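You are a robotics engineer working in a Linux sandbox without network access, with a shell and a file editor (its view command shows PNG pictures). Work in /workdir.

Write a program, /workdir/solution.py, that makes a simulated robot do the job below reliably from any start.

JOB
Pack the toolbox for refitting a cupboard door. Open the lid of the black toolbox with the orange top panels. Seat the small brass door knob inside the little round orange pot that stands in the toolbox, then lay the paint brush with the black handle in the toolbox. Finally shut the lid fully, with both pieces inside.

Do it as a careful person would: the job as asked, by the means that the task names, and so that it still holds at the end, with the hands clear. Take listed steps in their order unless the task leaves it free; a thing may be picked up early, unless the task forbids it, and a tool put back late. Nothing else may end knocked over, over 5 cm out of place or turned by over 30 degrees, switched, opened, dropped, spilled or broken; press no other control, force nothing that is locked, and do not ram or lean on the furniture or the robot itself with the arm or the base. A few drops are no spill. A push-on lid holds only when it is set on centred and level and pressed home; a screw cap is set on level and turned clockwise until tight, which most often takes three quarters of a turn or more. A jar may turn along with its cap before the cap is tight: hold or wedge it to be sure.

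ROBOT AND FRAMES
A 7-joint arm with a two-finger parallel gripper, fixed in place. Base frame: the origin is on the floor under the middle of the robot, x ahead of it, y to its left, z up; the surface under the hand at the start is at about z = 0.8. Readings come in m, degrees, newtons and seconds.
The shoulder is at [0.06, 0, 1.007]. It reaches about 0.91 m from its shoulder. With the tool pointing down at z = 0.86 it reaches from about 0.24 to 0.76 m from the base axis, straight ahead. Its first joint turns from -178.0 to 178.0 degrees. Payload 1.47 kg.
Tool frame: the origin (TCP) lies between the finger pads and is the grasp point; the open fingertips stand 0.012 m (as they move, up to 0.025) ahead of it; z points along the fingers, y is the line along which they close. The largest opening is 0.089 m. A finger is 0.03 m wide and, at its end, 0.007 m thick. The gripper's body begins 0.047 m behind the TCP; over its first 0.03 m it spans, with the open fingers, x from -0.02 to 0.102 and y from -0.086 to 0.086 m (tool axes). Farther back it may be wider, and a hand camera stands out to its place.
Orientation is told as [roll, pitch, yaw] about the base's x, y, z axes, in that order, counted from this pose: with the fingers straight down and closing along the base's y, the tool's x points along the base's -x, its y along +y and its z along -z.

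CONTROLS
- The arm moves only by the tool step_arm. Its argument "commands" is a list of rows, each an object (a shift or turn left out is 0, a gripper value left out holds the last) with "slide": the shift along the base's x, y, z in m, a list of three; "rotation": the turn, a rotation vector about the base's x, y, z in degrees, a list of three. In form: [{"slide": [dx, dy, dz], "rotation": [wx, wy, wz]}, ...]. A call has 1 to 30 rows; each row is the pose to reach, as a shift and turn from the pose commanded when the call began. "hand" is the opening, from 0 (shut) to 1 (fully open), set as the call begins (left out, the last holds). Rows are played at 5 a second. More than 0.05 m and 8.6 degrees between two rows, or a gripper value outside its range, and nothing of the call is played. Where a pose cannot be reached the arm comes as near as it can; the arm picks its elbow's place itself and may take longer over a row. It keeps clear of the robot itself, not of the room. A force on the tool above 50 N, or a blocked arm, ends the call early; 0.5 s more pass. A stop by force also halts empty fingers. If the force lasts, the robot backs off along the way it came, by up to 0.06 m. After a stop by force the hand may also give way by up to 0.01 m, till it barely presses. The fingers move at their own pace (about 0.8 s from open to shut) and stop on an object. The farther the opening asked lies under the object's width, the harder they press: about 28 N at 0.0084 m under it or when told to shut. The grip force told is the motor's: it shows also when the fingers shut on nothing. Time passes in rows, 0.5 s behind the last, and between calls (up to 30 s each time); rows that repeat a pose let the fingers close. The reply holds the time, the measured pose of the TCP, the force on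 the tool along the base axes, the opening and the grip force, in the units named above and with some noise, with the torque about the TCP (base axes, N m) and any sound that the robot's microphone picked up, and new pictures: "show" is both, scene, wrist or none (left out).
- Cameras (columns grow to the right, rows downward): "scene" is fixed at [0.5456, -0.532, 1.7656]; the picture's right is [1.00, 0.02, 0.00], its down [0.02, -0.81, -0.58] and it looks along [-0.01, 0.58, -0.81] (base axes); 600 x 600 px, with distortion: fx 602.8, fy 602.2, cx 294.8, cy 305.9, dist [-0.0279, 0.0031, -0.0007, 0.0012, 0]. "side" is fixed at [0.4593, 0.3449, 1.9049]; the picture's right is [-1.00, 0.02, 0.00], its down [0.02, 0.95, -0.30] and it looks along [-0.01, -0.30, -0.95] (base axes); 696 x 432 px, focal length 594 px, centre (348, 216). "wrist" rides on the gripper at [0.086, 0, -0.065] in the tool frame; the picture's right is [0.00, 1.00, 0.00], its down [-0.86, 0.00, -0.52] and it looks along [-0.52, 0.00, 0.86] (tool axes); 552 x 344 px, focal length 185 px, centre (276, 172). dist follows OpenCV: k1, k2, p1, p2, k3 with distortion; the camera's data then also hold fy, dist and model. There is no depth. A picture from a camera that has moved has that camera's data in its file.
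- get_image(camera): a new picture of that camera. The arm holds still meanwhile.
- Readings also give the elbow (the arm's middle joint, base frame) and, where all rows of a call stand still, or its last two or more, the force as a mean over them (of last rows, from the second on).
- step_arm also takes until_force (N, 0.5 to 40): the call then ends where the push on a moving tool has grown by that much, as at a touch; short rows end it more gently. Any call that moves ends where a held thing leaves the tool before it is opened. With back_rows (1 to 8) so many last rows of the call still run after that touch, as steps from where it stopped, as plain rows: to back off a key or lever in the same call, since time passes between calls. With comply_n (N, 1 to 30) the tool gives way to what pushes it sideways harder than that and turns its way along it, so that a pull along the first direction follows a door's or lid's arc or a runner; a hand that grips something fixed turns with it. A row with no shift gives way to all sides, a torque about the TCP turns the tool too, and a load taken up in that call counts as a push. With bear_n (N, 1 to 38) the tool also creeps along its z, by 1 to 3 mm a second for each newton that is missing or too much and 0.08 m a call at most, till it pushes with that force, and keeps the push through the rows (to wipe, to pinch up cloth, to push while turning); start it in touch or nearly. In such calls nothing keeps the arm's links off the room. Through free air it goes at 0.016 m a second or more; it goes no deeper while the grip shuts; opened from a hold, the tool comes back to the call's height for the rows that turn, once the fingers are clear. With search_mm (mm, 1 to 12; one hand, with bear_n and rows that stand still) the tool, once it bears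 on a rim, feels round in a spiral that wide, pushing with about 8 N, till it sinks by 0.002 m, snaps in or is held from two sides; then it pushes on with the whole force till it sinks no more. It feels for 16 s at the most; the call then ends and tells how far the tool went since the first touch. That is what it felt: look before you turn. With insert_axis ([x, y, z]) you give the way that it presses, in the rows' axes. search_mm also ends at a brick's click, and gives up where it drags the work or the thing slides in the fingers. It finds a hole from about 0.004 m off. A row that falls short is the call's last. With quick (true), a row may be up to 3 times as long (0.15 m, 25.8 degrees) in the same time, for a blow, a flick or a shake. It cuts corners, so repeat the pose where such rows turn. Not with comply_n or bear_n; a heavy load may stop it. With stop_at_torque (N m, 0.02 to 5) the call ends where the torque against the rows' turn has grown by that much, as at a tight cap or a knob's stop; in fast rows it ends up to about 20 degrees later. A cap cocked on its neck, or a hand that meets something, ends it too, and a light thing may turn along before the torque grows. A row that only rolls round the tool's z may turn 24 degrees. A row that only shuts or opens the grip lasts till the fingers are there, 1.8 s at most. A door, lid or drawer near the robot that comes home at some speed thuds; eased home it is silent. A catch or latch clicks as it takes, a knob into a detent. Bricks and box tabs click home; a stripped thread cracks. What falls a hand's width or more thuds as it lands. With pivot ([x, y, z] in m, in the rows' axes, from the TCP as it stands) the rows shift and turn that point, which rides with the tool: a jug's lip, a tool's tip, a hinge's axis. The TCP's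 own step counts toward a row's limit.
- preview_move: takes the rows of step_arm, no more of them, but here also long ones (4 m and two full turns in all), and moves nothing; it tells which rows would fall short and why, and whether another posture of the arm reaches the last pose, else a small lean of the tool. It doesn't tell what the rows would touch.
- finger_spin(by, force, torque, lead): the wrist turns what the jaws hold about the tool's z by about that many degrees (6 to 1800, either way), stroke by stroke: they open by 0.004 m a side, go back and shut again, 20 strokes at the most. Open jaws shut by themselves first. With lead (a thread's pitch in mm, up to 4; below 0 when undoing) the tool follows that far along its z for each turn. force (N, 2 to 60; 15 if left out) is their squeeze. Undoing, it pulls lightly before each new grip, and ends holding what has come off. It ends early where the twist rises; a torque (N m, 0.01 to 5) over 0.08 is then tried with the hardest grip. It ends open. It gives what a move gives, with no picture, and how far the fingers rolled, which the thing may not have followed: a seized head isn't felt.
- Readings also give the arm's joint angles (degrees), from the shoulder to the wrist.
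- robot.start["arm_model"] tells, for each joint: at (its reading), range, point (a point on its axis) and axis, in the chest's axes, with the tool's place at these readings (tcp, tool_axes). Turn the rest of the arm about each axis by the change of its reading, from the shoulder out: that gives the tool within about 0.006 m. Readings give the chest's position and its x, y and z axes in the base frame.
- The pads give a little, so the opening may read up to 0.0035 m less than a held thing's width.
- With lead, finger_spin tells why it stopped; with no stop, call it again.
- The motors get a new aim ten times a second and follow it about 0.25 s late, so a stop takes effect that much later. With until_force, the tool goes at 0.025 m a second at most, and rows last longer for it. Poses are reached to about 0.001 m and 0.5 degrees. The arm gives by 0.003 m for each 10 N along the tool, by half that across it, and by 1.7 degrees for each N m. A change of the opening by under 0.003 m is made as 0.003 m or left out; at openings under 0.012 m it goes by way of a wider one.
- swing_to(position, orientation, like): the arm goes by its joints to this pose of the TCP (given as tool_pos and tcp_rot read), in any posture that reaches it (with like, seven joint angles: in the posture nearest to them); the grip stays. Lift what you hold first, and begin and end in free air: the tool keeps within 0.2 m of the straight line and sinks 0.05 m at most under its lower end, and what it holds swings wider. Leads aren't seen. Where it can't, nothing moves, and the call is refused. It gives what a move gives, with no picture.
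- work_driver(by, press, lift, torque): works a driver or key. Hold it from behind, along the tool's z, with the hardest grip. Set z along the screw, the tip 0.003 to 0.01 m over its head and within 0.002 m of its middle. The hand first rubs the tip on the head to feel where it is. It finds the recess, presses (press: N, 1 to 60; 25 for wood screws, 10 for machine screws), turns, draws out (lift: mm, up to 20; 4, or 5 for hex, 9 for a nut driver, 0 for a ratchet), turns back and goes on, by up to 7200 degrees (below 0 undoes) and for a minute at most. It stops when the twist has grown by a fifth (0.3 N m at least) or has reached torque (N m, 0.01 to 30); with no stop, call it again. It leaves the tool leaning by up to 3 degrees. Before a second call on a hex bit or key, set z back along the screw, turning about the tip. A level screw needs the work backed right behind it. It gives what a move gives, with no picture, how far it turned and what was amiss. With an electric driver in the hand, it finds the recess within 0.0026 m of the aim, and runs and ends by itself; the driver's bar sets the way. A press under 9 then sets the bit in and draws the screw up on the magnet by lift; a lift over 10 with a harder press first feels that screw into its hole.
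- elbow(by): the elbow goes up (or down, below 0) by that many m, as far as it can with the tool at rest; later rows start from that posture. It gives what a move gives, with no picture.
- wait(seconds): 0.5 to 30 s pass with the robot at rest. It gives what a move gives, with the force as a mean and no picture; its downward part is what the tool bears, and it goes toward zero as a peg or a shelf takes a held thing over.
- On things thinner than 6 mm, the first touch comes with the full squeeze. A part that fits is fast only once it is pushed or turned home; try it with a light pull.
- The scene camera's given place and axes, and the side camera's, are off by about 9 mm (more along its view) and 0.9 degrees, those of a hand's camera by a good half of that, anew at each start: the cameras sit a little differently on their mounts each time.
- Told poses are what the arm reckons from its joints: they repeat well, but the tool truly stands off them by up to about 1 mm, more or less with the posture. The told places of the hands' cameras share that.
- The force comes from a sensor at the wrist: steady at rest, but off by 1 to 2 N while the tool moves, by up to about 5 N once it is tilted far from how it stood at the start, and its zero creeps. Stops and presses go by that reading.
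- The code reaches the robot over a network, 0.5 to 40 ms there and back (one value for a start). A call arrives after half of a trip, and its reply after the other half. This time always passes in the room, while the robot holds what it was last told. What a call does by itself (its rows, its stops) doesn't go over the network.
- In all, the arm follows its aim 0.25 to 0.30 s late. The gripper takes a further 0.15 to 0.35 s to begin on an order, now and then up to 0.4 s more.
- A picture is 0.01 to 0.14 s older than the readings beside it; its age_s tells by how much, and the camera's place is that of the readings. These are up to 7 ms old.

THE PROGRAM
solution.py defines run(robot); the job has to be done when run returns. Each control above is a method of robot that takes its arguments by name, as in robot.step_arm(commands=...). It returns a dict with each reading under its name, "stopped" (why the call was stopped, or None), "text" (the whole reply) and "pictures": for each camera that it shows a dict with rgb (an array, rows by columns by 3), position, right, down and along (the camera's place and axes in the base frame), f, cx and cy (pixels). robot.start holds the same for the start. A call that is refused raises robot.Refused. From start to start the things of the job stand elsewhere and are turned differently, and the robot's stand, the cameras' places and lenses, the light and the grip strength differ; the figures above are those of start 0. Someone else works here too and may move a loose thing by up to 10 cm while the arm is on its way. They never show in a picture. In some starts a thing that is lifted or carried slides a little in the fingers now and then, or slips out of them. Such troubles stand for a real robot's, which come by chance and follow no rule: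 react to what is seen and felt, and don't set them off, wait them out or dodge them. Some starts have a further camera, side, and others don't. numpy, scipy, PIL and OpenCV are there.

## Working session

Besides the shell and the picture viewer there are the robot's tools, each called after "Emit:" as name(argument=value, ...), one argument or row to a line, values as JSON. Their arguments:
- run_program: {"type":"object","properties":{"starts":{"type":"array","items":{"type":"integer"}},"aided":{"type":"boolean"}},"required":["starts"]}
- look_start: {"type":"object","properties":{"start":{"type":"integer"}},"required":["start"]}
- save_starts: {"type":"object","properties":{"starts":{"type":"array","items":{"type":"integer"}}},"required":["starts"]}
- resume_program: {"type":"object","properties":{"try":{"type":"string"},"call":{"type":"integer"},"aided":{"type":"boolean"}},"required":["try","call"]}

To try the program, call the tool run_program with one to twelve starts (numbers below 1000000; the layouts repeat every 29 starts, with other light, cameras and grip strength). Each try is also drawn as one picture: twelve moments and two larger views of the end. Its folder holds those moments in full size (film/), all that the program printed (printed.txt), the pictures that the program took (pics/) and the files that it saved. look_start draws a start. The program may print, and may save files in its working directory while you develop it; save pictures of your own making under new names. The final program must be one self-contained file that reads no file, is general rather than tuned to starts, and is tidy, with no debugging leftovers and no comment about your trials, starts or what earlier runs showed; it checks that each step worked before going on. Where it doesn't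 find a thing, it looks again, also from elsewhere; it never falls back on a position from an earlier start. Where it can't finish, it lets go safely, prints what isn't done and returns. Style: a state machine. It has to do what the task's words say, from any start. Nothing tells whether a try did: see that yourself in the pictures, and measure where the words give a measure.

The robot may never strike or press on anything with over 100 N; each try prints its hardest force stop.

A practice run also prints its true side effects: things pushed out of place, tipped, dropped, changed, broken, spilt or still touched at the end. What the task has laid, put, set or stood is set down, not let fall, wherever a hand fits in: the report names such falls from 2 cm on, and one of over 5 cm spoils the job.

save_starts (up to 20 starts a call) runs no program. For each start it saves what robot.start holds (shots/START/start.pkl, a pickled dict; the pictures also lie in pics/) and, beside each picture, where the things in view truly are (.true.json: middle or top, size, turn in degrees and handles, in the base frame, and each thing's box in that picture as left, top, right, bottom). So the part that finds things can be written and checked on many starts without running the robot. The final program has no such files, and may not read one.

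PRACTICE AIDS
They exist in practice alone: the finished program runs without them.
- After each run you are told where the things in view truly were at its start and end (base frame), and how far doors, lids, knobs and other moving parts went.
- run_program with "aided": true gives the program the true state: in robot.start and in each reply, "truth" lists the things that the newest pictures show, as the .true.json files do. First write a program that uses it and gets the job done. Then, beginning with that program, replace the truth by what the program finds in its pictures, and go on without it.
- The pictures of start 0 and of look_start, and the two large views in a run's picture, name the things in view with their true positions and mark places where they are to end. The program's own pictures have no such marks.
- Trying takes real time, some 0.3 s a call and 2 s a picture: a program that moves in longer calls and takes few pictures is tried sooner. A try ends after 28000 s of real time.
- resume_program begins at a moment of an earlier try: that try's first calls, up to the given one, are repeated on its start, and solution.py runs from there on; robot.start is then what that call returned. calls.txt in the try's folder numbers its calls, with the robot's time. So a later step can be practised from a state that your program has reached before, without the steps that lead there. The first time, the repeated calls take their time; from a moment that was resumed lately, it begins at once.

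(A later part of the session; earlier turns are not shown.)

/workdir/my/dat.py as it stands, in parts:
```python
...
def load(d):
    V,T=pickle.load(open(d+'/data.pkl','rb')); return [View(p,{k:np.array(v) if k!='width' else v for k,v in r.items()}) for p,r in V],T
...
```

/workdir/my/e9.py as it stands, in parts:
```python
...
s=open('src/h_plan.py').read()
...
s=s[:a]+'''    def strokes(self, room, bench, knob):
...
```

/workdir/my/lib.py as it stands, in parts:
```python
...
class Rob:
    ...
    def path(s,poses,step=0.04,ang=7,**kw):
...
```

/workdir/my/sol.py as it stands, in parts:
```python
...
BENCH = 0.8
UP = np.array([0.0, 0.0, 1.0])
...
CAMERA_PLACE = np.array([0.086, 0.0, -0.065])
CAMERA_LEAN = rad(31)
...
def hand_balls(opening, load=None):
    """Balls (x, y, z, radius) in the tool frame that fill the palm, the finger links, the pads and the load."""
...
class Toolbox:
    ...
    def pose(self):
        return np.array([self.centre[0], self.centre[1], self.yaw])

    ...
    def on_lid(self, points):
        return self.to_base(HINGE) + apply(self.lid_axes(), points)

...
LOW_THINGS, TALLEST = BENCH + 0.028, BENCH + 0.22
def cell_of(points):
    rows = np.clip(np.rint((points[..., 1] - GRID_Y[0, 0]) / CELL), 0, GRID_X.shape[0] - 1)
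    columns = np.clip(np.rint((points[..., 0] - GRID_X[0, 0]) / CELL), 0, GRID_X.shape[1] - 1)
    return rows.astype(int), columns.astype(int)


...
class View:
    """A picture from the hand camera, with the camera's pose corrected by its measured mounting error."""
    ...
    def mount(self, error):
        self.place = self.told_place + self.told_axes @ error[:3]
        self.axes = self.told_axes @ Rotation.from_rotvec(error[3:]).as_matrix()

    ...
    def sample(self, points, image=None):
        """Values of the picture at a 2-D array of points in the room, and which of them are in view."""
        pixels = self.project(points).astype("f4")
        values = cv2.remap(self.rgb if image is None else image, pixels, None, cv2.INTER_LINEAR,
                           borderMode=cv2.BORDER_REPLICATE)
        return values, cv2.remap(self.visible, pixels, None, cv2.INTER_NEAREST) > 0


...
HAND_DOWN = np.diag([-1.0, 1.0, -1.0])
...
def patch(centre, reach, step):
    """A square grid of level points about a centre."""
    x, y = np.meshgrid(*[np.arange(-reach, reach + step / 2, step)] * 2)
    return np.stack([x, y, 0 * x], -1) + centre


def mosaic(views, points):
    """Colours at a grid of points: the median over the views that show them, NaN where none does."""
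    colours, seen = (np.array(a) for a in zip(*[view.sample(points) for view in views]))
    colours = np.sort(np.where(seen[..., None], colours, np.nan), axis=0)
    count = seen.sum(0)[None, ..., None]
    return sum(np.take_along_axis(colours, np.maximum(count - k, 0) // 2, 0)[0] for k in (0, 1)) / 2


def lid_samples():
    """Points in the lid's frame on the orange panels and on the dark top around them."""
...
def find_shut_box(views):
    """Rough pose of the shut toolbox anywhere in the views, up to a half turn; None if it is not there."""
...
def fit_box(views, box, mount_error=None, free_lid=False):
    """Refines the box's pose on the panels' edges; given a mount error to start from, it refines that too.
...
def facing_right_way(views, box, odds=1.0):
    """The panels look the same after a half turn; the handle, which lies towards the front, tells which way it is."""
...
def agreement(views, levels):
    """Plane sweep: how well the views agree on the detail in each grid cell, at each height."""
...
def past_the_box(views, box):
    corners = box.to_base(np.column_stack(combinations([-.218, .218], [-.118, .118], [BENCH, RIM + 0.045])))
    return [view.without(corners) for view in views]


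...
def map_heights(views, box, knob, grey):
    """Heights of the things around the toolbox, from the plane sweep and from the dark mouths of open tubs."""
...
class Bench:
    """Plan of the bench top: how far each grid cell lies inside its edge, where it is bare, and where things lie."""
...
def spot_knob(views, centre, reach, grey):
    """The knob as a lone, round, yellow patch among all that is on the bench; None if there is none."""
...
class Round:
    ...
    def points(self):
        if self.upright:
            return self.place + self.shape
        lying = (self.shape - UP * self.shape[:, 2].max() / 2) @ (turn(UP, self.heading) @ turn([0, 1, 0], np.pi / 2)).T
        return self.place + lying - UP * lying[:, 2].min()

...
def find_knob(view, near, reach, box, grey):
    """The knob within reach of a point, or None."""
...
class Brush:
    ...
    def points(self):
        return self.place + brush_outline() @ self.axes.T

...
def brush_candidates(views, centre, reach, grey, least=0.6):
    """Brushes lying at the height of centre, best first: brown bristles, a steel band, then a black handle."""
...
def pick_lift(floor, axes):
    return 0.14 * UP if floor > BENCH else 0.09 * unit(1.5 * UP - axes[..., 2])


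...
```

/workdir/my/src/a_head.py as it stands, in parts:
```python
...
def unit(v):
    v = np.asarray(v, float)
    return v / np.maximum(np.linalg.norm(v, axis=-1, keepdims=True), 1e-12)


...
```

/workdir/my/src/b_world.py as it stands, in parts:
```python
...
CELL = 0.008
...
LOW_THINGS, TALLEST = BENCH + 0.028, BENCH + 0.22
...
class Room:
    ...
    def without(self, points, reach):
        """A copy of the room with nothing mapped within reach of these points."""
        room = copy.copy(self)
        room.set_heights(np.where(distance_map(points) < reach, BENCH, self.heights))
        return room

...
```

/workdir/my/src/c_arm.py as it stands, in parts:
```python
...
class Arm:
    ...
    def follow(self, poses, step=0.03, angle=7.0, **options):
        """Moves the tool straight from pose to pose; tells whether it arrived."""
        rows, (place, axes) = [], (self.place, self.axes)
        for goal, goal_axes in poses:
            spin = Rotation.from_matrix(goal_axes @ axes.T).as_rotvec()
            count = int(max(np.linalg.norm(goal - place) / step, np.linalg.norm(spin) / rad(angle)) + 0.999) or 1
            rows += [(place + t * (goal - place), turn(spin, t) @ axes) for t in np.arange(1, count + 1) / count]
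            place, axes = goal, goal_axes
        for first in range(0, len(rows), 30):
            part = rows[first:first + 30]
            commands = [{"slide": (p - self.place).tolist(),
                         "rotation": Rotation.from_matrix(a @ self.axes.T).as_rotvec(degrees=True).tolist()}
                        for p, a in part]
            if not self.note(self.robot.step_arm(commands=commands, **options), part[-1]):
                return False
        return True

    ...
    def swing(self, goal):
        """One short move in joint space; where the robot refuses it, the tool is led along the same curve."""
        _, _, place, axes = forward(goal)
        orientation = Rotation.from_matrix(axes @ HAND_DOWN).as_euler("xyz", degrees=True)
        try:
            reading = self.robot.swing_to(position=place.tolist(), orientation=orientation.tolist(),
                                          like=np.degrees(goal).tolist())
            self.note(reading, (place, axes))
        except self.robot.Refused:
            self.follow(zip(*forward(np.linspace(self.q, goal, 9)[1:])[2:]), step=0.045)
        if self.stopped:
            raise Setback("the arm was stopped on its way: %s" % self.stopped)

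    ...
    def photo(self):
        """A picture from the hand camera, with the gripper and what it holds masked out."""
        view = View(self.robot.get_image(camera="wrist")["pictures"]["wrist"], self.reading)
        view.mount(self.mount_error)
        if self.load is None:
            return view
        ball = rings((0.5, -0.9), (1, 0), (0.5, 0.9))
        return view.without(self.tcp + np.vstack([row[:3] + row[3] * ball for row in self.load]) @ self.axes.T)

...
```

```bash
cd /workdir/runs/034_start429; cat calls.txt | awk '{printf "%s:%s:%s ", $1,$2,$4} END{print ""}' | sed 's/swing_to/sw/g; s/get_image/IMG/g; s/step_arm/st/g' | fold -w 220; ls pics | grep png | tr '\n' ' '
```

```text
1:2.2:sw 2:4.1:sw 3:5.3:sw 4:5.3:IMG 5:7.0:sw 6:8.8:sw 7:8.8:IMG 8:9.9:sw 9:10.8:sw 10:10.8:IMG 11:12.0:sw 12:12.1:IMG 13:13.3:sw 14:13.3:IMG 15:15.3:sw 16:15.3:IMG 17:16.7:sw 18:16.7:IMG 19:17.9:sw 20:19.0:sw 21:19.0:IM
G 22:20.2:sw 23:20.3:IMG 24:21.6:sw 25:21.6:IMG 26:23.0:sw 27:23.0:IMG 28:24.3:sw 29:24.3:IMG 30:25.5:sw 31:25.5:IMG 32:26.7:sw 33:26.8:IMG 34:28.1:sw 35:28.1:IMG 36:29.6:sw 37:29.6:IMG 38:31.2:sw 39:31.2:IMG 40:32.7:sw 
41:32.7:IMG 42:34.1:sw 43:34.1:IMG 44:36.7:sw 45:38.9:sw 46:38.9:IMG 47:40.8:sw 48:40.8:IMG 49:55.4:st 50:57.3:sw 51:57.3:IMG 52:59.3:st 53:60.4:st 54:61.1:st 55:61.9:st 56:63.4:st 57:64.8:st 58:66.2:st 59:67.1:st 60:67.
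9:st 61:68.6:st 62:70.1:st 63:70.8:st 64:71.9:st 65:74.3:st 66:76.0:st 67:77.0:st 68:79.7:st 69:80.4:st 70:81.1:st 71:81.8:st 72:83.1:st 73:84.2:st 74:85.1:st 75:86.8:st 76:87.9:st 77:88.8:st 78:90.9:sw 79:92.5:st 80:92.
5:IMG 81:94.3:sw 82:94.4:IMG 83:113.8:sw 84:115.6:sw 85:115.6:IMG 86:117.8:sw 87:119.1:st 88:119.1:IMG 89:124.0:st 90:125.2:st 91:126.9:st 92:135.8:sw 93:139.3:st 94:142.7:st 95:144.0:wait 96:145.4:st 97:146.5:st 98:157.
9:st 99:160.1:sw 100:161.8:sw 101:163.6:sw 102:164.4:sw 103:164.5:IMG 104:166.4:st 105:167.7:st 106:179.9:st 107:181.0:st 108:181.9:st 109:181.9:IMG 110:183.7:sw 111:186.0:sw 112:188.3:sw 113:189.9:st 114:189.9:IMG 115:1
91.1:sw 116:191.1:IMG 117:193.3:sw 118:195.5:sw 119:197.5:sw 120:197.5:IMG 121:199.0:sw 122:200.3:st 123:200.3:IMG 124:204.5:st 125:206.6:st 126:208.5:st 127:209.4:st 128:211.8:sw 129:213.5:sw 130:215.6:sw 131:218.1:st 1
32:218.1:IMG 133:220.0:sw 134:220.0:IMG 135:223.0:sw 136:224.6:sw 137:227.0:sw 138:227.0:IMG 139:230.3:sw 140:232.6:sw 141:233.9:st 142:233.9:IMG 143:238.1:st 144:239.6:st 145:241.4:st 146:242.8:st 147:245.2:sw 148:247.3
:sw 149:249.2:sw 150:250.6:st 151:250.6:IMG 152:252.6:sw 153:252.6:IMG 154:254.7:sw 155:256.4:sw 156:257.9:sw 157:257.9:IMG 158:259.6:sw 159:261.4:st 160:261.5:IMG 161:265.1:st 162:265.8:st 163:267.1:st 164:269.8:sw 165:
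272.2:sw 166:273.4:sw 167:274.7:st 168:274.8:IMG 169:276.1:sw 170:276.1:IMG 171:278.4:sw 172:280.1:sw 173:281.7:sw 174:281.7:IMG 175:283.6:sw 176:285.0:st 177:285.0:IMG 178:288.6:st 179:289.4:st 180:290.6:st 181:291.8:sw
 182:294.0:sw 183:296.5:sw 184:298.2:sw 185:299.7:st 186:299.7:IMG 187:301.1:sw 188:301.1:IMG 189:304.0:sw 190:305.6:sw 191:307.3:sw 192:307.3:IMG 193:310.6:sw 194:312.7:sw 195:314.1:st 196:314.1:IMG 197:317.5:st 198:318
.3:st 199:319.3:st 200:320.9:sw 201:322.1:sw 202:324.1:sw 203:326.2:st 204:326.2:IMG 205:328.2:sw 206:328.2:IMG 207:330.3:sw 208:332.0:sw 209:333.7:sw 210:333.7:IMG 211:337.0:sw 212:339.1:sw 213:340.4:st 214:340.5:IMG 21
5:343.9:st 216:344.6:st 217:345.6:st 218:347.1:sw 219:348.4:sw 220:349.6:sw 221:350.9:st 222:350.9:IMG 223:352.3:sw 224:352.3:IMG 225:355.2:sw 226:357.6:sw 227:359.3:sw 228:359.3:IMG 229:361.9:sw 230:363.3:st 231:363.3:I
MG 232:367.4:st 233:368.1:st 234:369.4:st 235:370.6:sw 236:372.0:sw 237:373.7:sw 238:375.4:sw 239:376.7:st 240:376.7:IMG 241:378.7:sw 242:378.7:IMG 243:381.6:sw 244:384.0:sw 245:385.7:sw 246:385.7:IMG 247:388.9:sw 248:39
1.1:sw 249:392.4:st 250:392.4:IMG 251:395.8:st 252:396.5:st 253:397.4:st 254:399.7:sw 255:401.7:sw 256:403.8:sw 257:405.9:st 258:405.9:IMG 259:407.8:sw 260:407.8:IMG 261:410.7:sw 262:412.4:sw 263:414.1:sw 264:414.1:IMG 2
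65:416.7:sw 266:418.1:st 267:418.1:IMG 268:422.0:st 269:422.7:st 270:424.0:st 271:425.7:sw 272:427.2:sw 273:428.4:sw 274:429.7:st 275:429.7:IMG 276:431.7:sw 277:431.7:IMG 278:434.7:sw 279:435.8:sw 280:437.1:sw 281:437.1:
IMG 282:440.0:sw 283:441.8:st 284:441.8:IMG 285:445.9:st 286:447.2:st 287:449.0:st 288:451.4:sw 289:453.4:sw 290:455.4:sw 291:461.1:st 292:464.4:st 293:465.7:wait 294:466.8:st 295:468.5:st 296:470.0:sw 297:471.7:st 298:4
71.7:IMG 299:473.1:sw 300:473.1:IMG 301:474.9:st 302:477.0:sw 303:478.2:sw 304:479.5:sw 305:480.6:sw 306:481.5:sw 307:481.5:IMG 308:483.4:st 309:484.8:st 310:498.2:st 311:500.6:st 312:502.1:st 313:503.2:st 314:504.6:sw 3
15:506.4:sw 316:508.2:sw 317:509.8:st 318:509.8:IMG 319:511.3:sw 320:511.3:IMG 321:513.2:st 322:514.3:sw 323:514.4:IMG 324:516.3:st 325:517.4:st 326:518.1:st 327:519.0:st 328:520.4:st 329:521.2:st 330:522.8:st 331:524.7:
st 332:525.9:st 333:527.1:st 334:528.7:st 335:530.2:st 336:531.1:st 337:532.6:st 338:533.5:st 339:534.5:st 340:536.4:st 341:537.5:st 342:538.5:st 343:540.8:sw 344:542.5:st 345:542.5:IMG 346:544.8:sw 347:544.8:IMG 
000_scene.png 000_side.png 000_wrist.png 005_wrist.png 008_wrist.png 012_wrist.png 014_wrist.png 016_wrist.png 018_wrist.png 021_wrist.png 024_wrist.png 026_wrist.png 028_wrist.png 031_wrist.png 033_wrist.png 035_wrist.png 037_wrist.png 040_wrist.png 042_wrist.png 044_wrist.png 046_wrist.png 049_wrist.png 052_wrist.png 055_wrist.png 059_wrist.png 094_wrist.png 097_wrist.png 101_wrist.png 104_wrist.png 123_wrist.png 131_wrist.png 137_wrist.png 139_wrist.png 143_wrist.png 147_wrist.png 157_wrist.png 159_wrist.png 164_wrist.png 168_wrist.png 178_wrist.png 181_wrist.png 185_wrist.png 188_wrist.png 197_wrist.png 199_wrist.png 204_wrist.png 207_wrist.png 217_wrist.png 219_wrist.png 223_wrist.png 228_wrist.png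 236_wrist.png 238_wrist.png 243_wrist.png 247_wrist.png 256_wrist.png 258_wrist.png 262_wrist.png 265_wrist.png 275_wrist.png 277_wrist.png 281_wrist.png 286_wrist.png 294_wrist.png 296_wrist.png 301_wrist.png 304_wrist.png 312_wrist.png 314_wrist.png 319_wrist.png 322_wrist.png 337_wrist.png 339_wrist.png 346_wrist.png 358_wrist.png 360_wrist.png 363_wrist.png 386_wrist.png 388_wrist.png 
```

View /workdir/runs/034_start429/film.png

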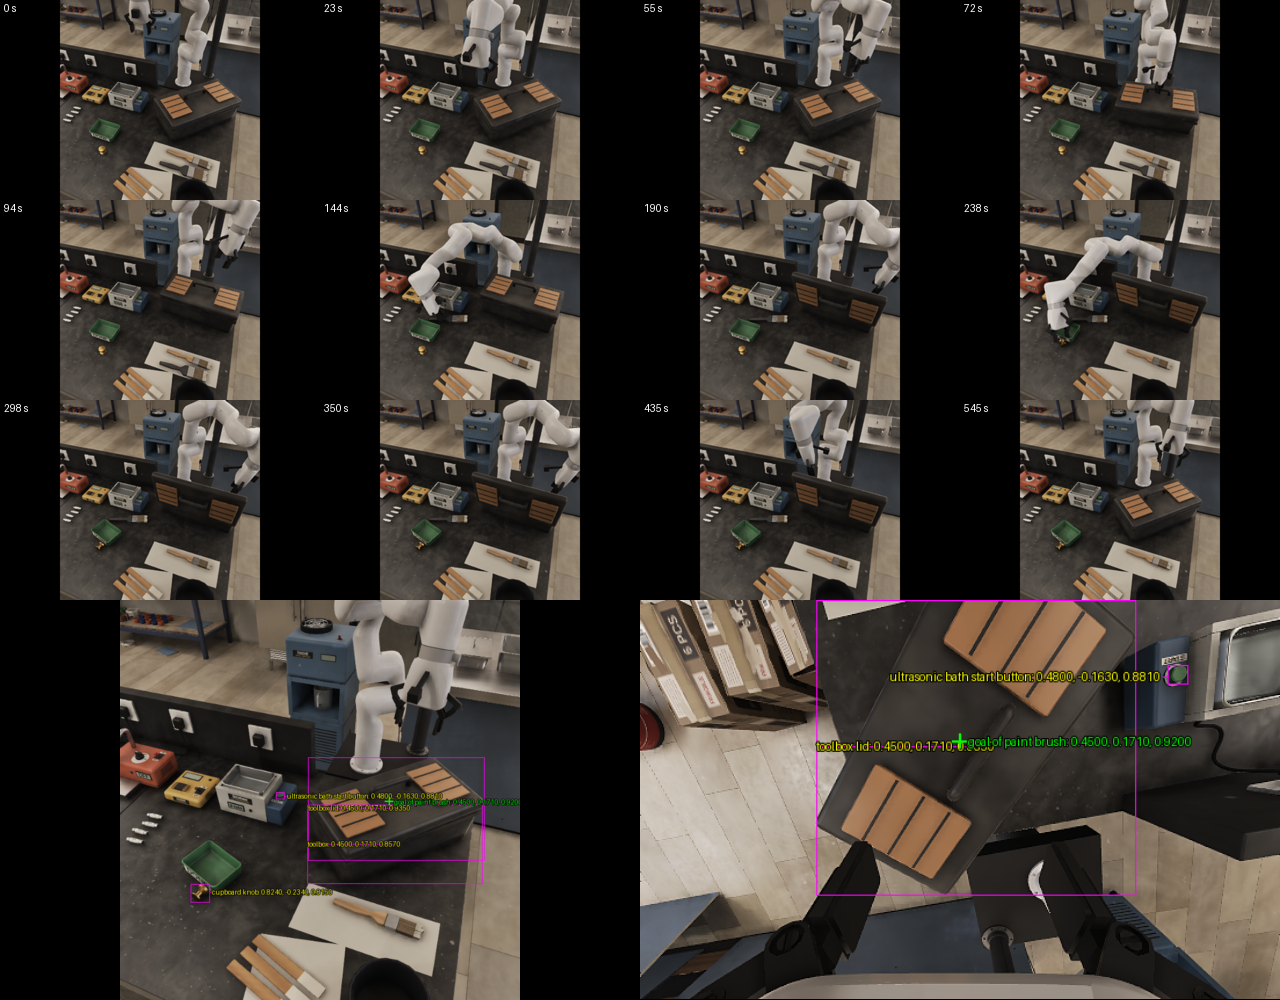

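```bash
cd /workdir/my; cat > cs.py <<'EOF'
import sys, cv2, numpy as np
d='/workdir/runs/'+sys.argv[1]+'/pics/'; ims=[]
for n in sys.argv[2:]:
    im=cv2.imread(d+'%03d_wrist.png'%int(n)); cv2.putText(im,n,(5,20),0,.7,(0,255,255),2); ims.append(im)
while len(ims)%3: ims.append(ims[0]*0)
cv2.imwrite('v.png',np.vstack([np.hstack(ims[i:i+3]) for i in range(0,len(ims),3)]))
EOF
python cs.py 034_start429 143 147 164 168 185 188 204 207 223 228 243 247; cat /workdir/runs/034_start429/pics/168_wrist.json
```

```text
{"position": [0.742, -0.2023, 1.0165], "right": [0.8532, -0.3271, 0.4064], "down": [-0.364, -0.9313, 0.0147], "along": [0.3737, -0.1605, -0.9136], "f": 185.4, "cx": 276.0, "cy": 172.0, "age_s": 0.03}
```

View /workdir/my/v.png

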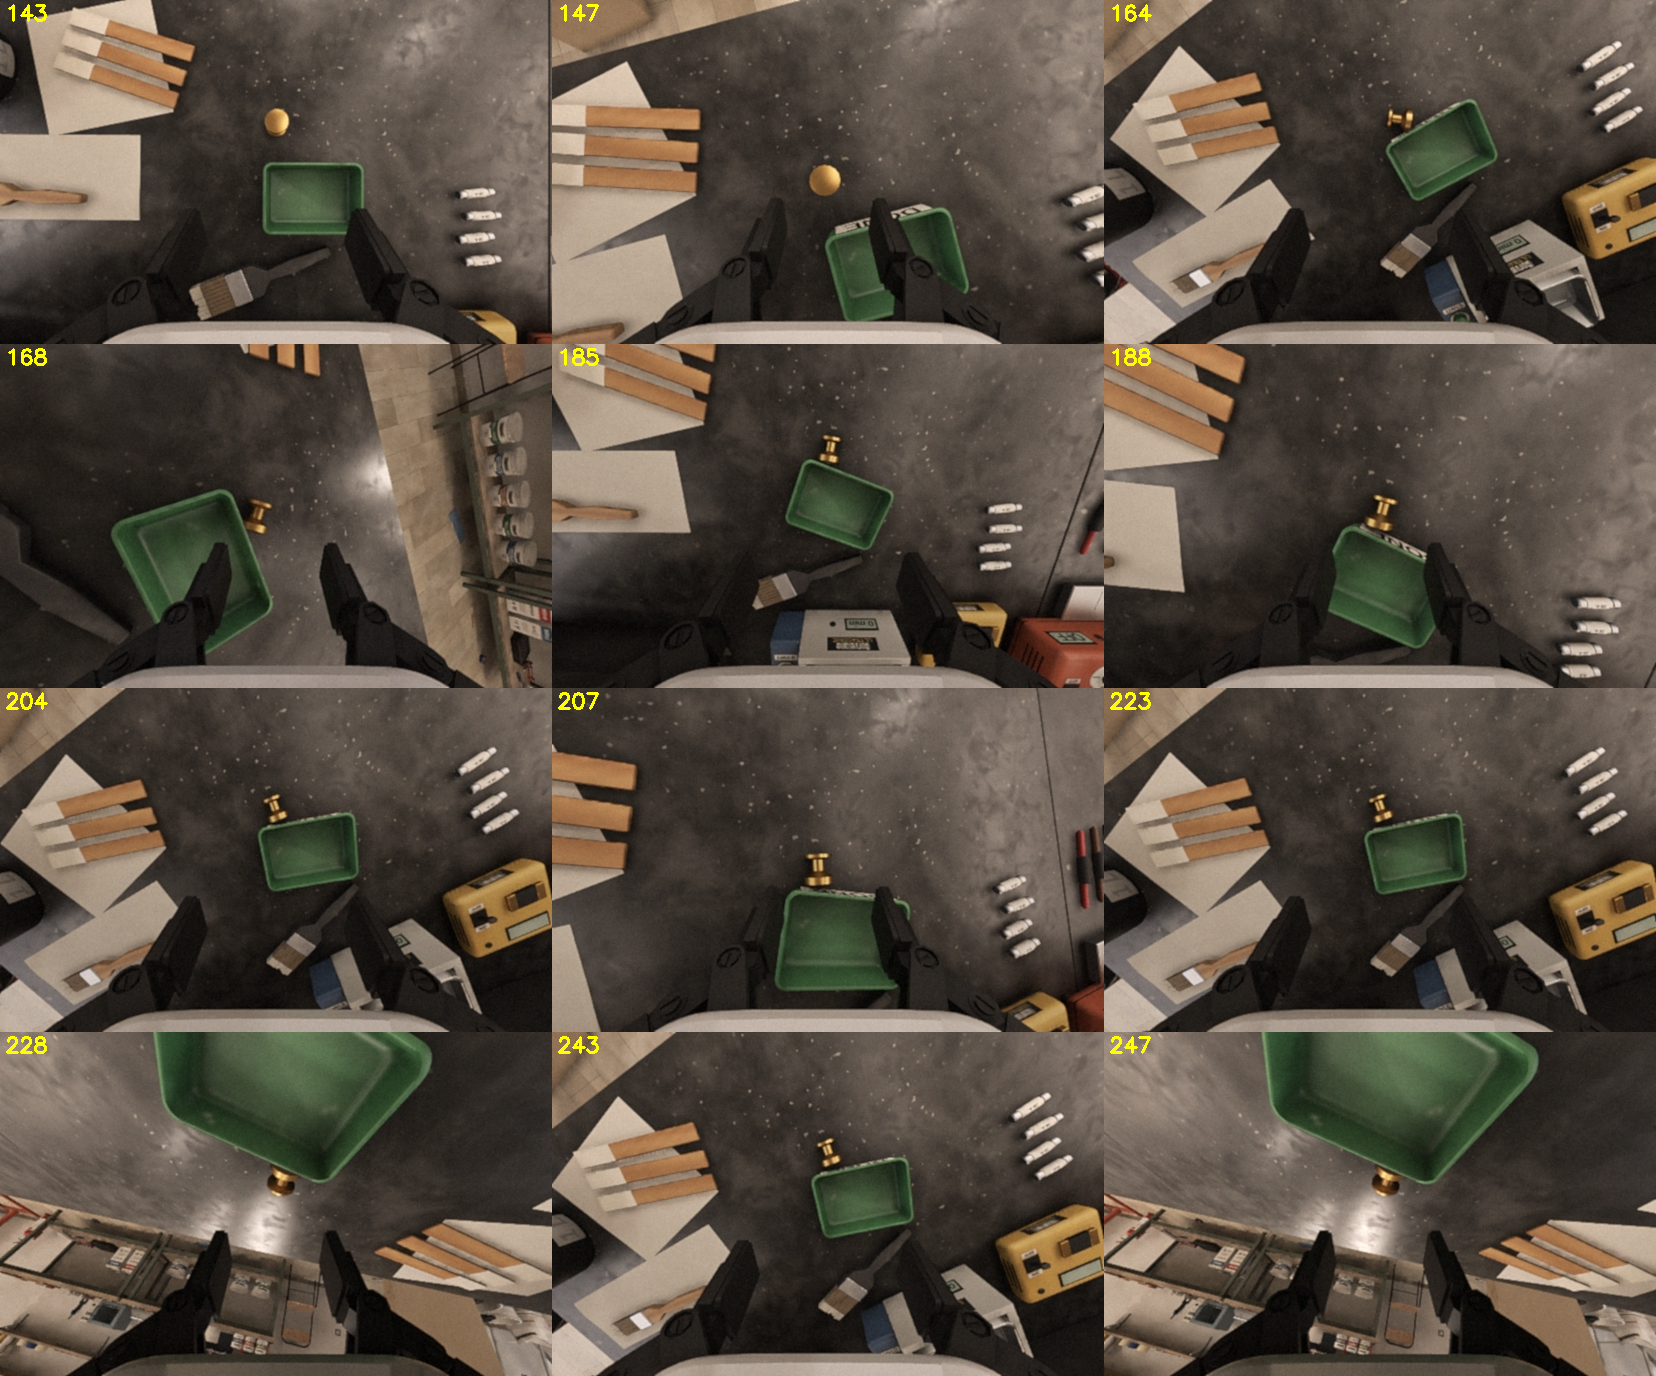

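```bash
cd /workdir/my; cat lay.py | head -40; cat hook.py; cat > rp.py <<'EOF'
# offline replay of a clean run from its pics
import json, glob, time, pickle, sys, os
import sol
from sol import *
sol.log=lambda *a:None
np.set_printoptions(precision=3,suppress=True,linewidth=200)
CAM=np.column_stack([[0,1,0],[-np.cos(CAMERA_LEAN),0,-np.sin(CAMERA_LEAN)],[-np.sin(CAMERA_LEAN),0,np.cos(CAMERA_LEAN)]])
def nums(run): return [int(os.path.basename(f)[:3]) for f in sorted(glob.glob('/workdir/runs/%s/pics/*_wrist.png'%run))][1:]
def view(run,n,mount=None,width=0.0888):
    f='/workdir/runs/%s/pics/%03d_wrist'%(run,n); p=json.load(open(f+'.json')); p['rgb']=cv2.imread(f+'.png')[...,::-1]
    u,_,v=np.linalg.svd(np.column_stack([p[k] for k in ('right','down','along')])@CAM.T); axes=u@v
    r=dict(width=width,tool_pos=np.array(p['position'])-axes@CAMERA_PLACE,tcp_rot=Rotation.from_matrix(axes@HAND_DOWN).as_euler('xyz',degrees=True))
    V=View(p,r); V.reading=r; V.tool=axes
    if mount is not None: V.mount(mount)
    return V
def survey(run):
    cache='/tmp/sv_%s.pkl'%run
    if os.path.exists(cache): return pickle.load(open(cache,'rb'))
    N=nums(run); views=[view(run,n) for n in N[:19]]; close=[view(run,n) for n in N[19:21]]
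    box=find_shut_box(views); box,m=fit_box(views,box,np.zeros(6))
    for v in close: v.mount(m)
    box,m=fit_box(views+close,box,m); box=facing_right_way(views+close,box)
    grey=np.nanmedian(mosaic(views, box.on_lid(lid_samples()[1])[None])[0], 0)
    around, middle = past_the_box(views, box), np.array([0.3, 0, BENCH])
    knob=spot_knob(around,middle,.9,grey); brush=next(iter(brush_candidates(around,middle,.9,grey)),None)
    H=map_heights(views,box,knob,grey); bench=Bench(views,box,[t for t in (knob,brush) if t],H,grey)
    S=dict(box=box,mount=m,grey=grey,knob=knob,brush=brush,heights=H,bench=bench); pickle.dump(S,open(cache,'wb')); return S
def overlay(V,H,centre,z=0.05,reach=.14,knob=None,extra=()):
    P=patch(centre*[1,1,0]+(BENCH+z)*UP,reach,reach/250); im=V.sample(P)[0].clip(0,255).astype('u1').copy()
    h=H[cell_of(P)]; e=(h>LOW_THINGS); im[e]=(0.6*im[e]+0.4*np.array([255,0,0])).astype('u1')
    px=lambda p:tuple(np.rint((p-P[0,0])[:2]/(reach/250)).astype(int))
    if knob is not None:
        for p in knob.points(): cv2.circle(im,px(p),1,(0,255,255),-1)
    for p,r in extra: cv2.circle(im,px(p),int(r/(reach/250)),(255,255,0),1)
    return im[::-1,:,::-1]
EOF
cat > t70.py <<'EOF'
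from rp import *
run='034_start429'; S=survey(run); print(S['box'].pose(),S['knob'].place,S['mount'])
ims=[]
for a,b in ((143,147),(164,168),(185,188),(204,207),(223,228),(243,247)):
    V=view(run,a,S['mount']); k=find_knob(V,S['knob'].place,.2,S['box'],S['grey']); W=view(run,b,S['mount'],.06)
    t=W.tool; pl=W.reading['tool_pos']-pick_lift(BENCH,t); B=hand_balls(.06)[-8:]
    print(a,k.place,k.heading and np.degrees(k.heading),'place',pl,'z',t[:,2],'y',t[:,1])
    ims.append(overlay(V,S['heights'],k.place,knob=k,extra=[(pl+t@b[:3],b[3]) for b in B]))
cv2.imwrite('v.png',np.vstack([np.hstack(ims[:3]),np.hstack(ims[3:])]))
c=cell_of(S['knob'].place); print(np.rint((S['heights'][c[0]-18:c[0]+6,c[1]-20:c[1]+4][::-1]-BENCH)*1000).astype(int))
EOF
python t70.py
```

```text
from dat import *
import os,sol
sol.log=lambda *a:None
def contents(box):
    A=np.array
    return Round(POT,[.125,-.004,FLOOR]),[(A([.125,-.004,.806]),A([.125,-.004,.9]),.034,.85),(A([-.166,0,.822]),A([-.078,0,.822]),.0165,RIM),(A([-.12,0,.822]),A([.028,0,.822]),.004,RIM)]
DATA={}
for d in sorted(glob.glob('/workdir/runs/01[6-9]_*')): DATA.setdefault(int(d.split('start')[1])%29,d)
def survey(s,d=None):
    f='/tmp/bench%s.pkl'%(s if d is None else d.split('/')[-1])
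    if not os.path.exists(f):
        V,D=load2(d or DATA[s]); T=truths(V); views=[v for v in V if v.state=='survey'][:19]; grey=D['grey']
        box=Toolbox(*(D['box'] if D.get('home') is None else D['home']))
        around,middle=past_the_box(views,box),np.array([.3,0,BENCH]); K=0
        knob=spot_knob(around,middle,.9,grey); B=brush_candidates(around,middle,.9,grey); brush=B[0]
        if 0: print(s,'knobs',len(K),(knob.place-T['cupboard knob'][0]['centre'])[:2],'brushes',len(B),min(np.linalg.norm((brush.place-t['centre'])[:2]) for t in T['paint brush']).round(4),flush=True)
        h=map_heights(views,box,knob,grey); pickle.dump((box,knob,brush,h,Bench(views,box,[knob,brush],h,grey)),open(f,'wb'))
    return pickle.load(open(f,'rb'))
def job(s,d=None):
    class R: start={'joint angles':[-20,10,0,70,0,60,0],'width':.089,'tool_pos':[.4,0,1.2],'tcp_rot':[0,0,0]}
    J=Job(R); J.room.box,J.knob.thing,J.brush.thing,h,J.bench=survey(s,d); J.room.set_heights(h); return J

DROPPED=[]
_check=Job.check_hold
def check_hold(self):
    if self.piece is self.knob and self.box.lid and self.knob.fetches==1 and self not in DROPPED:
        DROPPED.append(self); log('HOOK drop'); self.arm.move(self.arm.place,self.arm.axes@turn([0,1,0],rad(-14))); self.arm.set_opening(0.045); self.arm.set_opening(0)
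    _check(self)
Job.check_hold=check_hold
[0.45  0.171 5.504] [ 0.84  -0.207  0.8  ] [-0.     0.002 -0.005  0.005  0.004 -0.004]
143 [ 0.838 -0.211  0.8  ] None place [ 0.83  -0.208  0.845] z [ 0.48  -0.131 -0.867] y [-0.264 -0.965 -0.   ]
164 [ 0.801 -0.232  0.8  ] 234.0 place [ 0.784 -0.243  0.839] z [ 0.508  0.342 -0.791] y [ 0.853 -0.327  0.406]
185 [ 0.823 -0.233  0.8  ] 171.0 place [ 0.813 -0.232  0.834] z [ 0.337  0.035 -0.941] y [ 0.103 -0.995 -0.   ]
204 [ 0.822 -0.233  0.8  ] 167.99999999999997 place [ 0.817 -0.227  0.835] z [ 0.449 -0.283 -0.848] y [-0.206 -0.956  0.21 ]
223 [ 0.823 -0.234  0.8  ] 167.99999999999997 place [ 0.812 -0.228  0.835] z [ 0.354 -0.175 -0.919] y [-0.046  0.978 -0.204]
243 [ 0.823 -0.233  0.8  ] 167.99999999999997 place [ 0.812 -0.229  0.835] z [ 0.353 -0.175 -0.919] y [-0.05   0.977 -0.205]
[[ 0  0  0  0  0  0  0  0  0  0  0  0  0  0  0  0  0  0  0  0  0  0  0  0]
 [ 0  0  0  0  0  0  0  0  0  0  0  0  0  0  0  0  0  0  0  0  0 24  0  0]
 [ 0 40 40 40 40 40 40 40 40 32 32 32  0  0  0  0  0  0  0  0  0  0 24  0]
 [40 40 40 40 40 40 40 40 40 40 40 40 40  0  0  0  0  0  0  0  0  0  0 24]
 [40 40 40 40 40 40 40 40 40 40 40 40 40 32  0  0 32  0  0  0  0  0  0  0]
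 [40  0  0  0  0  0  0  0 40 40 40 40 40 32  0  0 32  0  0  0  0  0  0  0]
 [40 24 24  0  0  0  0  0  0  0 40 40 40 32  0  0  8  0  0  0  0  0  0  0]
 [40 24 24  0  0  0  0  0  0  0 40 40 40 32 32  0  8  0  0  0  0  0  0 24]
 [40 32  0  0  0  0  0  0  0  0 40 40 40 32  0  0  0  0  0  0  0  0  0 24]
 [40 32  0  0  0  0  0  0  0  0 40 40 40 32  0  0  0  0  0  0  0  0  0  0]
 [40 32 24  0  0  0  0  0  0  0 40 40 40 32 32  0  0  0  0  0  0  0  0  0]
 [40 32 24  0  0  0  0  0  0  0 40 40 40 32 32  0  0  0  0  0  0  0  0  0]
 [32 32 24  0  0  0  0  0  0  0 40 40 40 32 32  0  0  0  0  0  0  0  0  0]
 [40 32 24  0  0  0  0  0  0  0 40 40 40 32 32  0  0  0  0  0  0  0  0  0]
 [40 24 24  0  0  0  0  0  0  0 40 40 40 32 32  0  0  0  0  0  0  0  0  0]
 [40 32  0  0  0  0  0  0  0  0 40 40 40 32 32  0  0  0  0  0  0  0  0  0]
 [40 32  0  0  0  0  0  0  0  0 40 40 40 32 32  0  0  0  0  0  0  0  0  0]
 [40  8  0  0  0  0  0  0  0  0 40 40 40 32 32  0  0  0  0  0  0  0  0  0]
 [40 40 40  0  0  0  0  0  0  0 40 40 40 32 32  0  0  0  0  0  0  0  0  0]
 [40 40 40 40 40 40 40 40 40 40 40 40 32 32 32  0  0  0  0  0  0  0  0  0]
 [40 40 40 40 40 40 40 40 40 40 40 40 40 32  0  0  0  0  0  0  0  0  0  0]
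 [40 40 40 40 40 40 40 40 40 40 40 40 40  0  0  0  0  0  0  0  0  0  0  0]
 [ 0 40 40 40 40 40 40 40 40 40 40 40  0  0  0  0  0  0  0  0  0  0  0  0]
 [ 0  0  0  0  0  0  0  0  0  0  0  0  0  0  0  0  0  0  0  0  0  0  0  0]]
```

View /workdir/my/v.png

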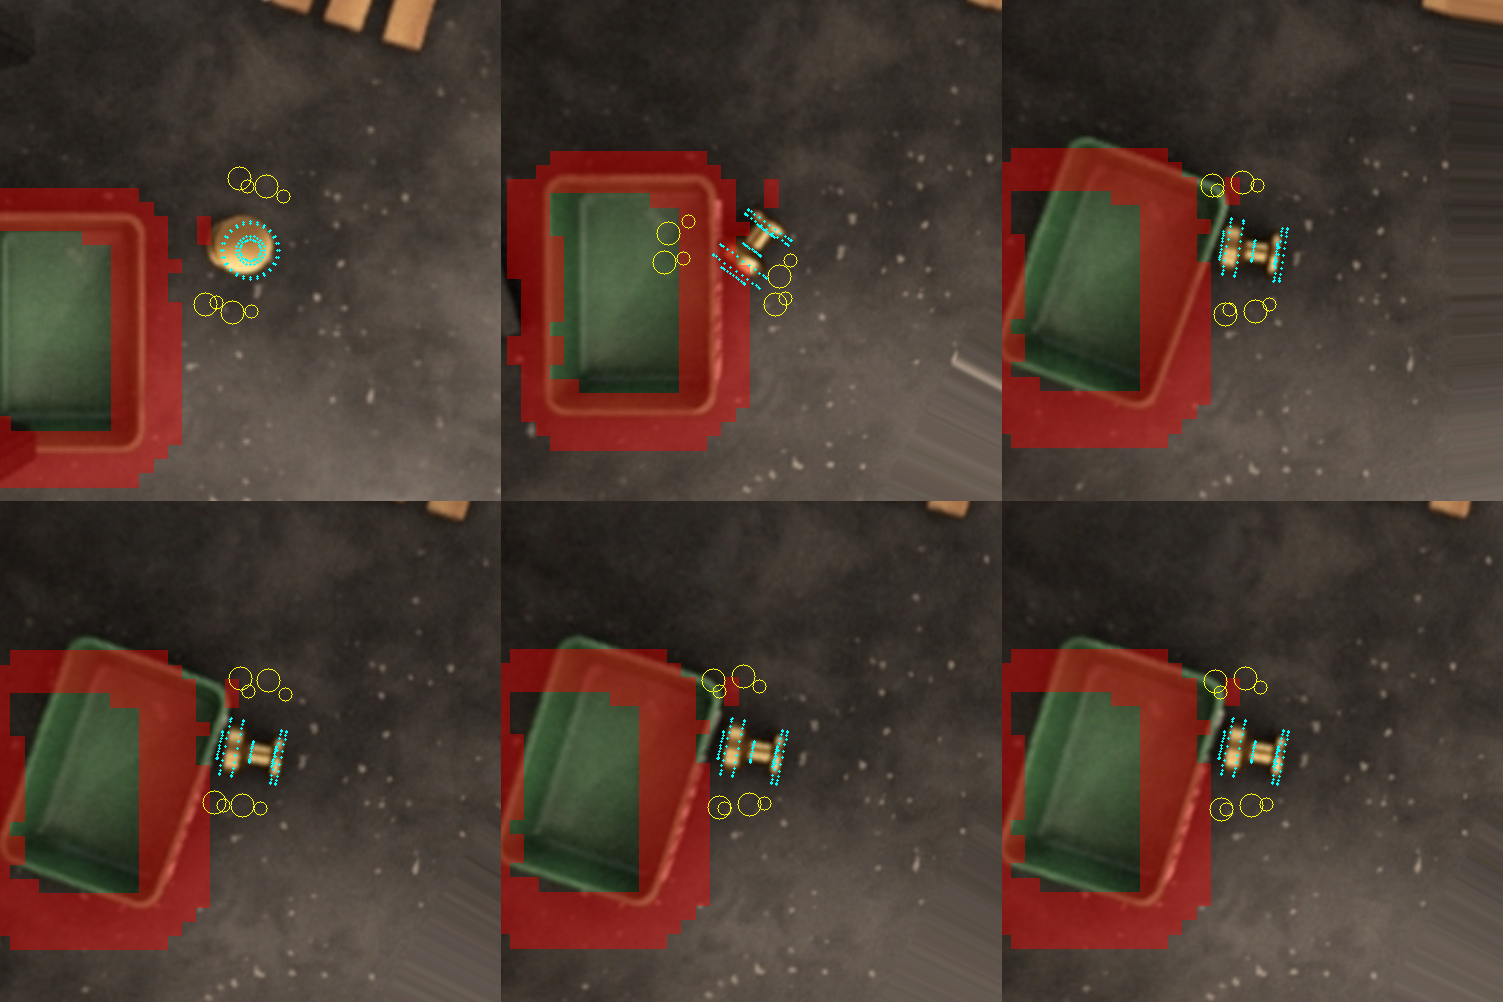

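```bash
cd /workdir/my; cat > t71.py <<'EOF'
from rp import *
run='034_start429'; S=survey(run); box=S['box']
V=view(run,185,S['mount']); k=find_knob(V,S['knob'].place,.2,box,S['grey'])
def sweep(views,thr=.15,m=2.0):
    levels = np.arange(BENCH - 3 * CELL, TALLEST + 3 * CELL, CELL)[:16]
    scores = agreement(views, levels)
    peaks = (scores > thr) & (scores > 0.8 * scores.max(0))
    labels, count = ndimage.label(peaks)
    mass = ndimage.sum(scores - thr, labels, np.arange(count + 1))
    found = (peaks & (mass[labels] > m)).any(0) & (scores.argmax(0) < len(levels) - 2)
    return np.where(found, levels[scores.argmax(0)], BENCH).clip(BENCH),scores.max(0)
ims=[]
P=k.points(); mid=P.mean(0); big=P+0.005*unit(P-mid)
for ns in ([185,188,207,228],[185,188,207,228,204,265,168][:6]):
    views=[view(run,n,S['mount'],.0888 if n in (185,204) else .06).without(big) for n in ns]
    print([v.place for v in views])
    for thr in (.15,.25,.35):
        t=time.time(); H,sc=sweep(views,thr); print(time.time()-t)
        ims.append(overlay(V,H,k.place,z=.04,knob=k))
cv2.imwrite('v.png',np.vstack([np.hstack(ims[:3]),np.hstack(ims[3:])]))
c=cell_of(k.place); print(np.rint((H[c[0]-16:c[0]+8,c[1]-18:c[1]+6][::-1]-BENCH)*1000).astype(int));print(np.rint((sc[c[0]-16:c[0]+8,c[1]-18:c[1]+6][::-1])*100).astype(int))
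EOF
python t71.py
```

```text
[array([ 0.801, -0.231,  1.105]), array([ 0.858, -0.227,  1.018]), array([ 0.844, -0.203,  1.024]), array([ 0.693, -0.22 ,  0.959])]
0.28912901878356934
0.2802770137786865
0.2989785671234131
[array([ 0.801, -0.231,  1.105]), array([ 0.858, -0.227,  1.018]), array([ 0.844, -0.203,  1.024]), array([ 0.693, -0.22 ,  0.959]), array([ 0.822, -0.233,  1.105]), array([ 0.845, -0.204,  1.026])]
0.4597136974334717
0.3896031379699707
0.41700029373168945
[[0 0 0 0 0 0 0 0 0 0 0 0 0 0 0 0 0 0 0 0 0 0 0 0]
 [0 0 0 0 0 0 0 0 0 0 0 0 0 0 0 0 0 0 0 0 0 0 0 0]
 [0 0 0 0 0 0 0 0 0 0 0 0 0 0 0 0 0 0 0 0 0 0 0 0]
 [0 0 0 0 0 0 0 0 0 0 0 0 0 0 0 0 0 0 0 0 0 0 0 0]
 [0 0 0 0 0 0 0 0 0 0 0 0 0 0 0 0 0 0 0 0 0 0 0 0]
 [0 0 0 0 0 0 0 0 0 0 0 0 0 0 0 0 0 0 0 0 0 0 0 0]
 [0 0 0 0 0 0 0 0 0 0 0 0 0 0 0 0 0 0 0 0 0 0 0 0]
 [0 0 0 0 0 0 0 0 0 0 0 0 0 0 0 0 0 0 0 0 0 0 0 0]
 [0 0 0 0 0 0 0 0 0 0 0 0 0 0 0 0 0 0 0 0 0 0 0 0]
 [0 0 0 0 0 0 0 0 0 0 0 0 0 0 0 0 0 0 0 0 0 0 0 0]
 [0 0 0 0 0 0 0 0 0 0 0 0 0 0 0 0 0 0 0 0 0 0 0 0]
 [0 0 0 0 0 0 0 0 0 0 0 0 0 0 0 0 0 0 0 0 0 0 0 0]
 [0 0 0 0 0 0 0 0 0 0 0 0 0 0 0 0 0 0 0 0 0 0 0 0]
 [0 0 0 0 0 0 0 0 0 0 0 0 0 0 0 0 0 0 0 0 0 0 0 0]
 [0 0 0 0 0 0 0 0 0 0 0 0 0 0 0 0 0 0 0 0 0 0 0 0]
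 [0 0 0 0 0 0 0 0 0 0 0 0 0 0 0 0 0 0 0 0 0 0 0 0]
 [0 0 0 0 0 0 0 0 0 0 0 0 0 0 0 0 0 0 0 0 0 0 0 0]
 [0 0 0 0 0 0 0 0 0 0 0 0 0 0 0 0 0 0 0 0 0 0 0 0]
 [0 0 0 0 0 0 0 0 0 0 0 0 0 0 0 0 0 0 0 0 0 0 0 0]
 [0 0 0 0 0 0 0 0 0 0 0 0 0 0 0 0 0 0 0 0 0 0 0 0]
 [0 0 0 0 0 0 0 0 0 0 0 0 0 0 0 0 0 0 0 0 0 0 0 0]
 [0 0 0 0 0 0 0 0 0 0 0 0 0 0 0 0 0 0 0 0 0 0 0 0]
 [0 0 0 0 0 0 0 0 0 0 0 0 0 0 0 0 0 0 0 0 0 0 0 0]
 [0 0 0 0 0 0 0 0 0 0 0 0 0 0 0 0 0 0 0 0 0 0 0 0]]
[[ 3  4  6 12 15 20 17 14 12 16 21 25 26 25 20 11  5  7 10 19 19 15 14 19]
 [ 4  5  8 13 15 17 15 11  5  8 13 17 20 21 21 21 14  8  6 10 12 11 19 29]
 [ 7  7 13 21 24 15 11  4  4  6 11 13 13 16 18 19 20 12  5  5 11 24 40 49]
 [ 6  8 16 26 26 17 11  5  4  8 18 20  9  9 12 14 21 15  6  5  9 21 35 39]
 [ 7 10 18 30 26 19  8  3  3  5 13 15  6  4  5 12 22 16  6  4  4 10 17 30]
 [ 8 16 27 34 31 17  7  4  3  5  7  6  6  4  4 11 18 10  2  2  2  4 12 33]
 [ 9 22 36 38 34 15  7  5  5  8  9  6  6  5  5  8  9  3  1  2  3  6 18 23]
 [11 26 43 45 34 14  5  5  7  7  6  4  5  5  8 15 11  2  3  4  5 14 46 44]
 [14 35 45 48 34 14  6  7  8  9  7  3  4  5 16 22 11  3  3  3  3 12 40 40]
 [18 39 46 48 30 12  9  8  8  6  6  2  3  8 17 16  6  4  3  4  9 10  9 11]
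 [22 43 51 45 25 10  7  8  6  4  7  3  5 14 19 12  6  5  6  8 27 33  9  5]
 [30 43 47 38 18  8  5  6  5  3  4  5  8 20 22 11  7  8  9 12 27 36 15  8]
 [34 40 40 29 15 10  8  5  5  5  5  5 12 23 22 10  9 13 10 11 18 34 23  8]
 [30 35 35 25 17 10 11  9  6  4  5  5 14 22 16 10 15 26 16  6 14 38 30 11]
 [28 32 31 22 17 12 12 10  7 10  7 10 17 17  9  8 21 36 21  6  8 17 17 12]
 [27 27 25 20 18 16 14 12  8 10  9 16 23 13  5  6 12 15 10 10 14 14 13 14]
 [27 26 25 23 21 19 18 16 15 13 16 29 27 12  3  3  5  8  9 13 16 15 14 12]
 [27 27 26 25 23 18 17 19 22 26 35 37 21  6  6  8  8 11  8  8 11 14 13 10]
 [28 30 29 28 26 23 18 16 17 23 32 27 11  5  9  9 12 12  6  5  8 17 18 16]
 [18 23 27 28 26 25 22 19 16 14 10 10  8  9 15 10 10  9  6  8 13 23 29 24]
 [ 7  9 14 19 22 26 25 20 14  8  5  6  7 13 18  9  6  7  6 15 25 36 40 19]
 [11 10  7  7 10 13 15 14 11  7  5  8  9 11 10  8  8  5  4 10 17 24 25 10]
 [ 9  7  6  5  4  7  8  9  7  6  7  9  7  7  6  7  6  5  5  8  9 10 15 15]
 [ 5  5  5  5  5  8  8  7  7  8  7  5  4  5  6  5  5  5  5  7  8 17 24 14]]
```

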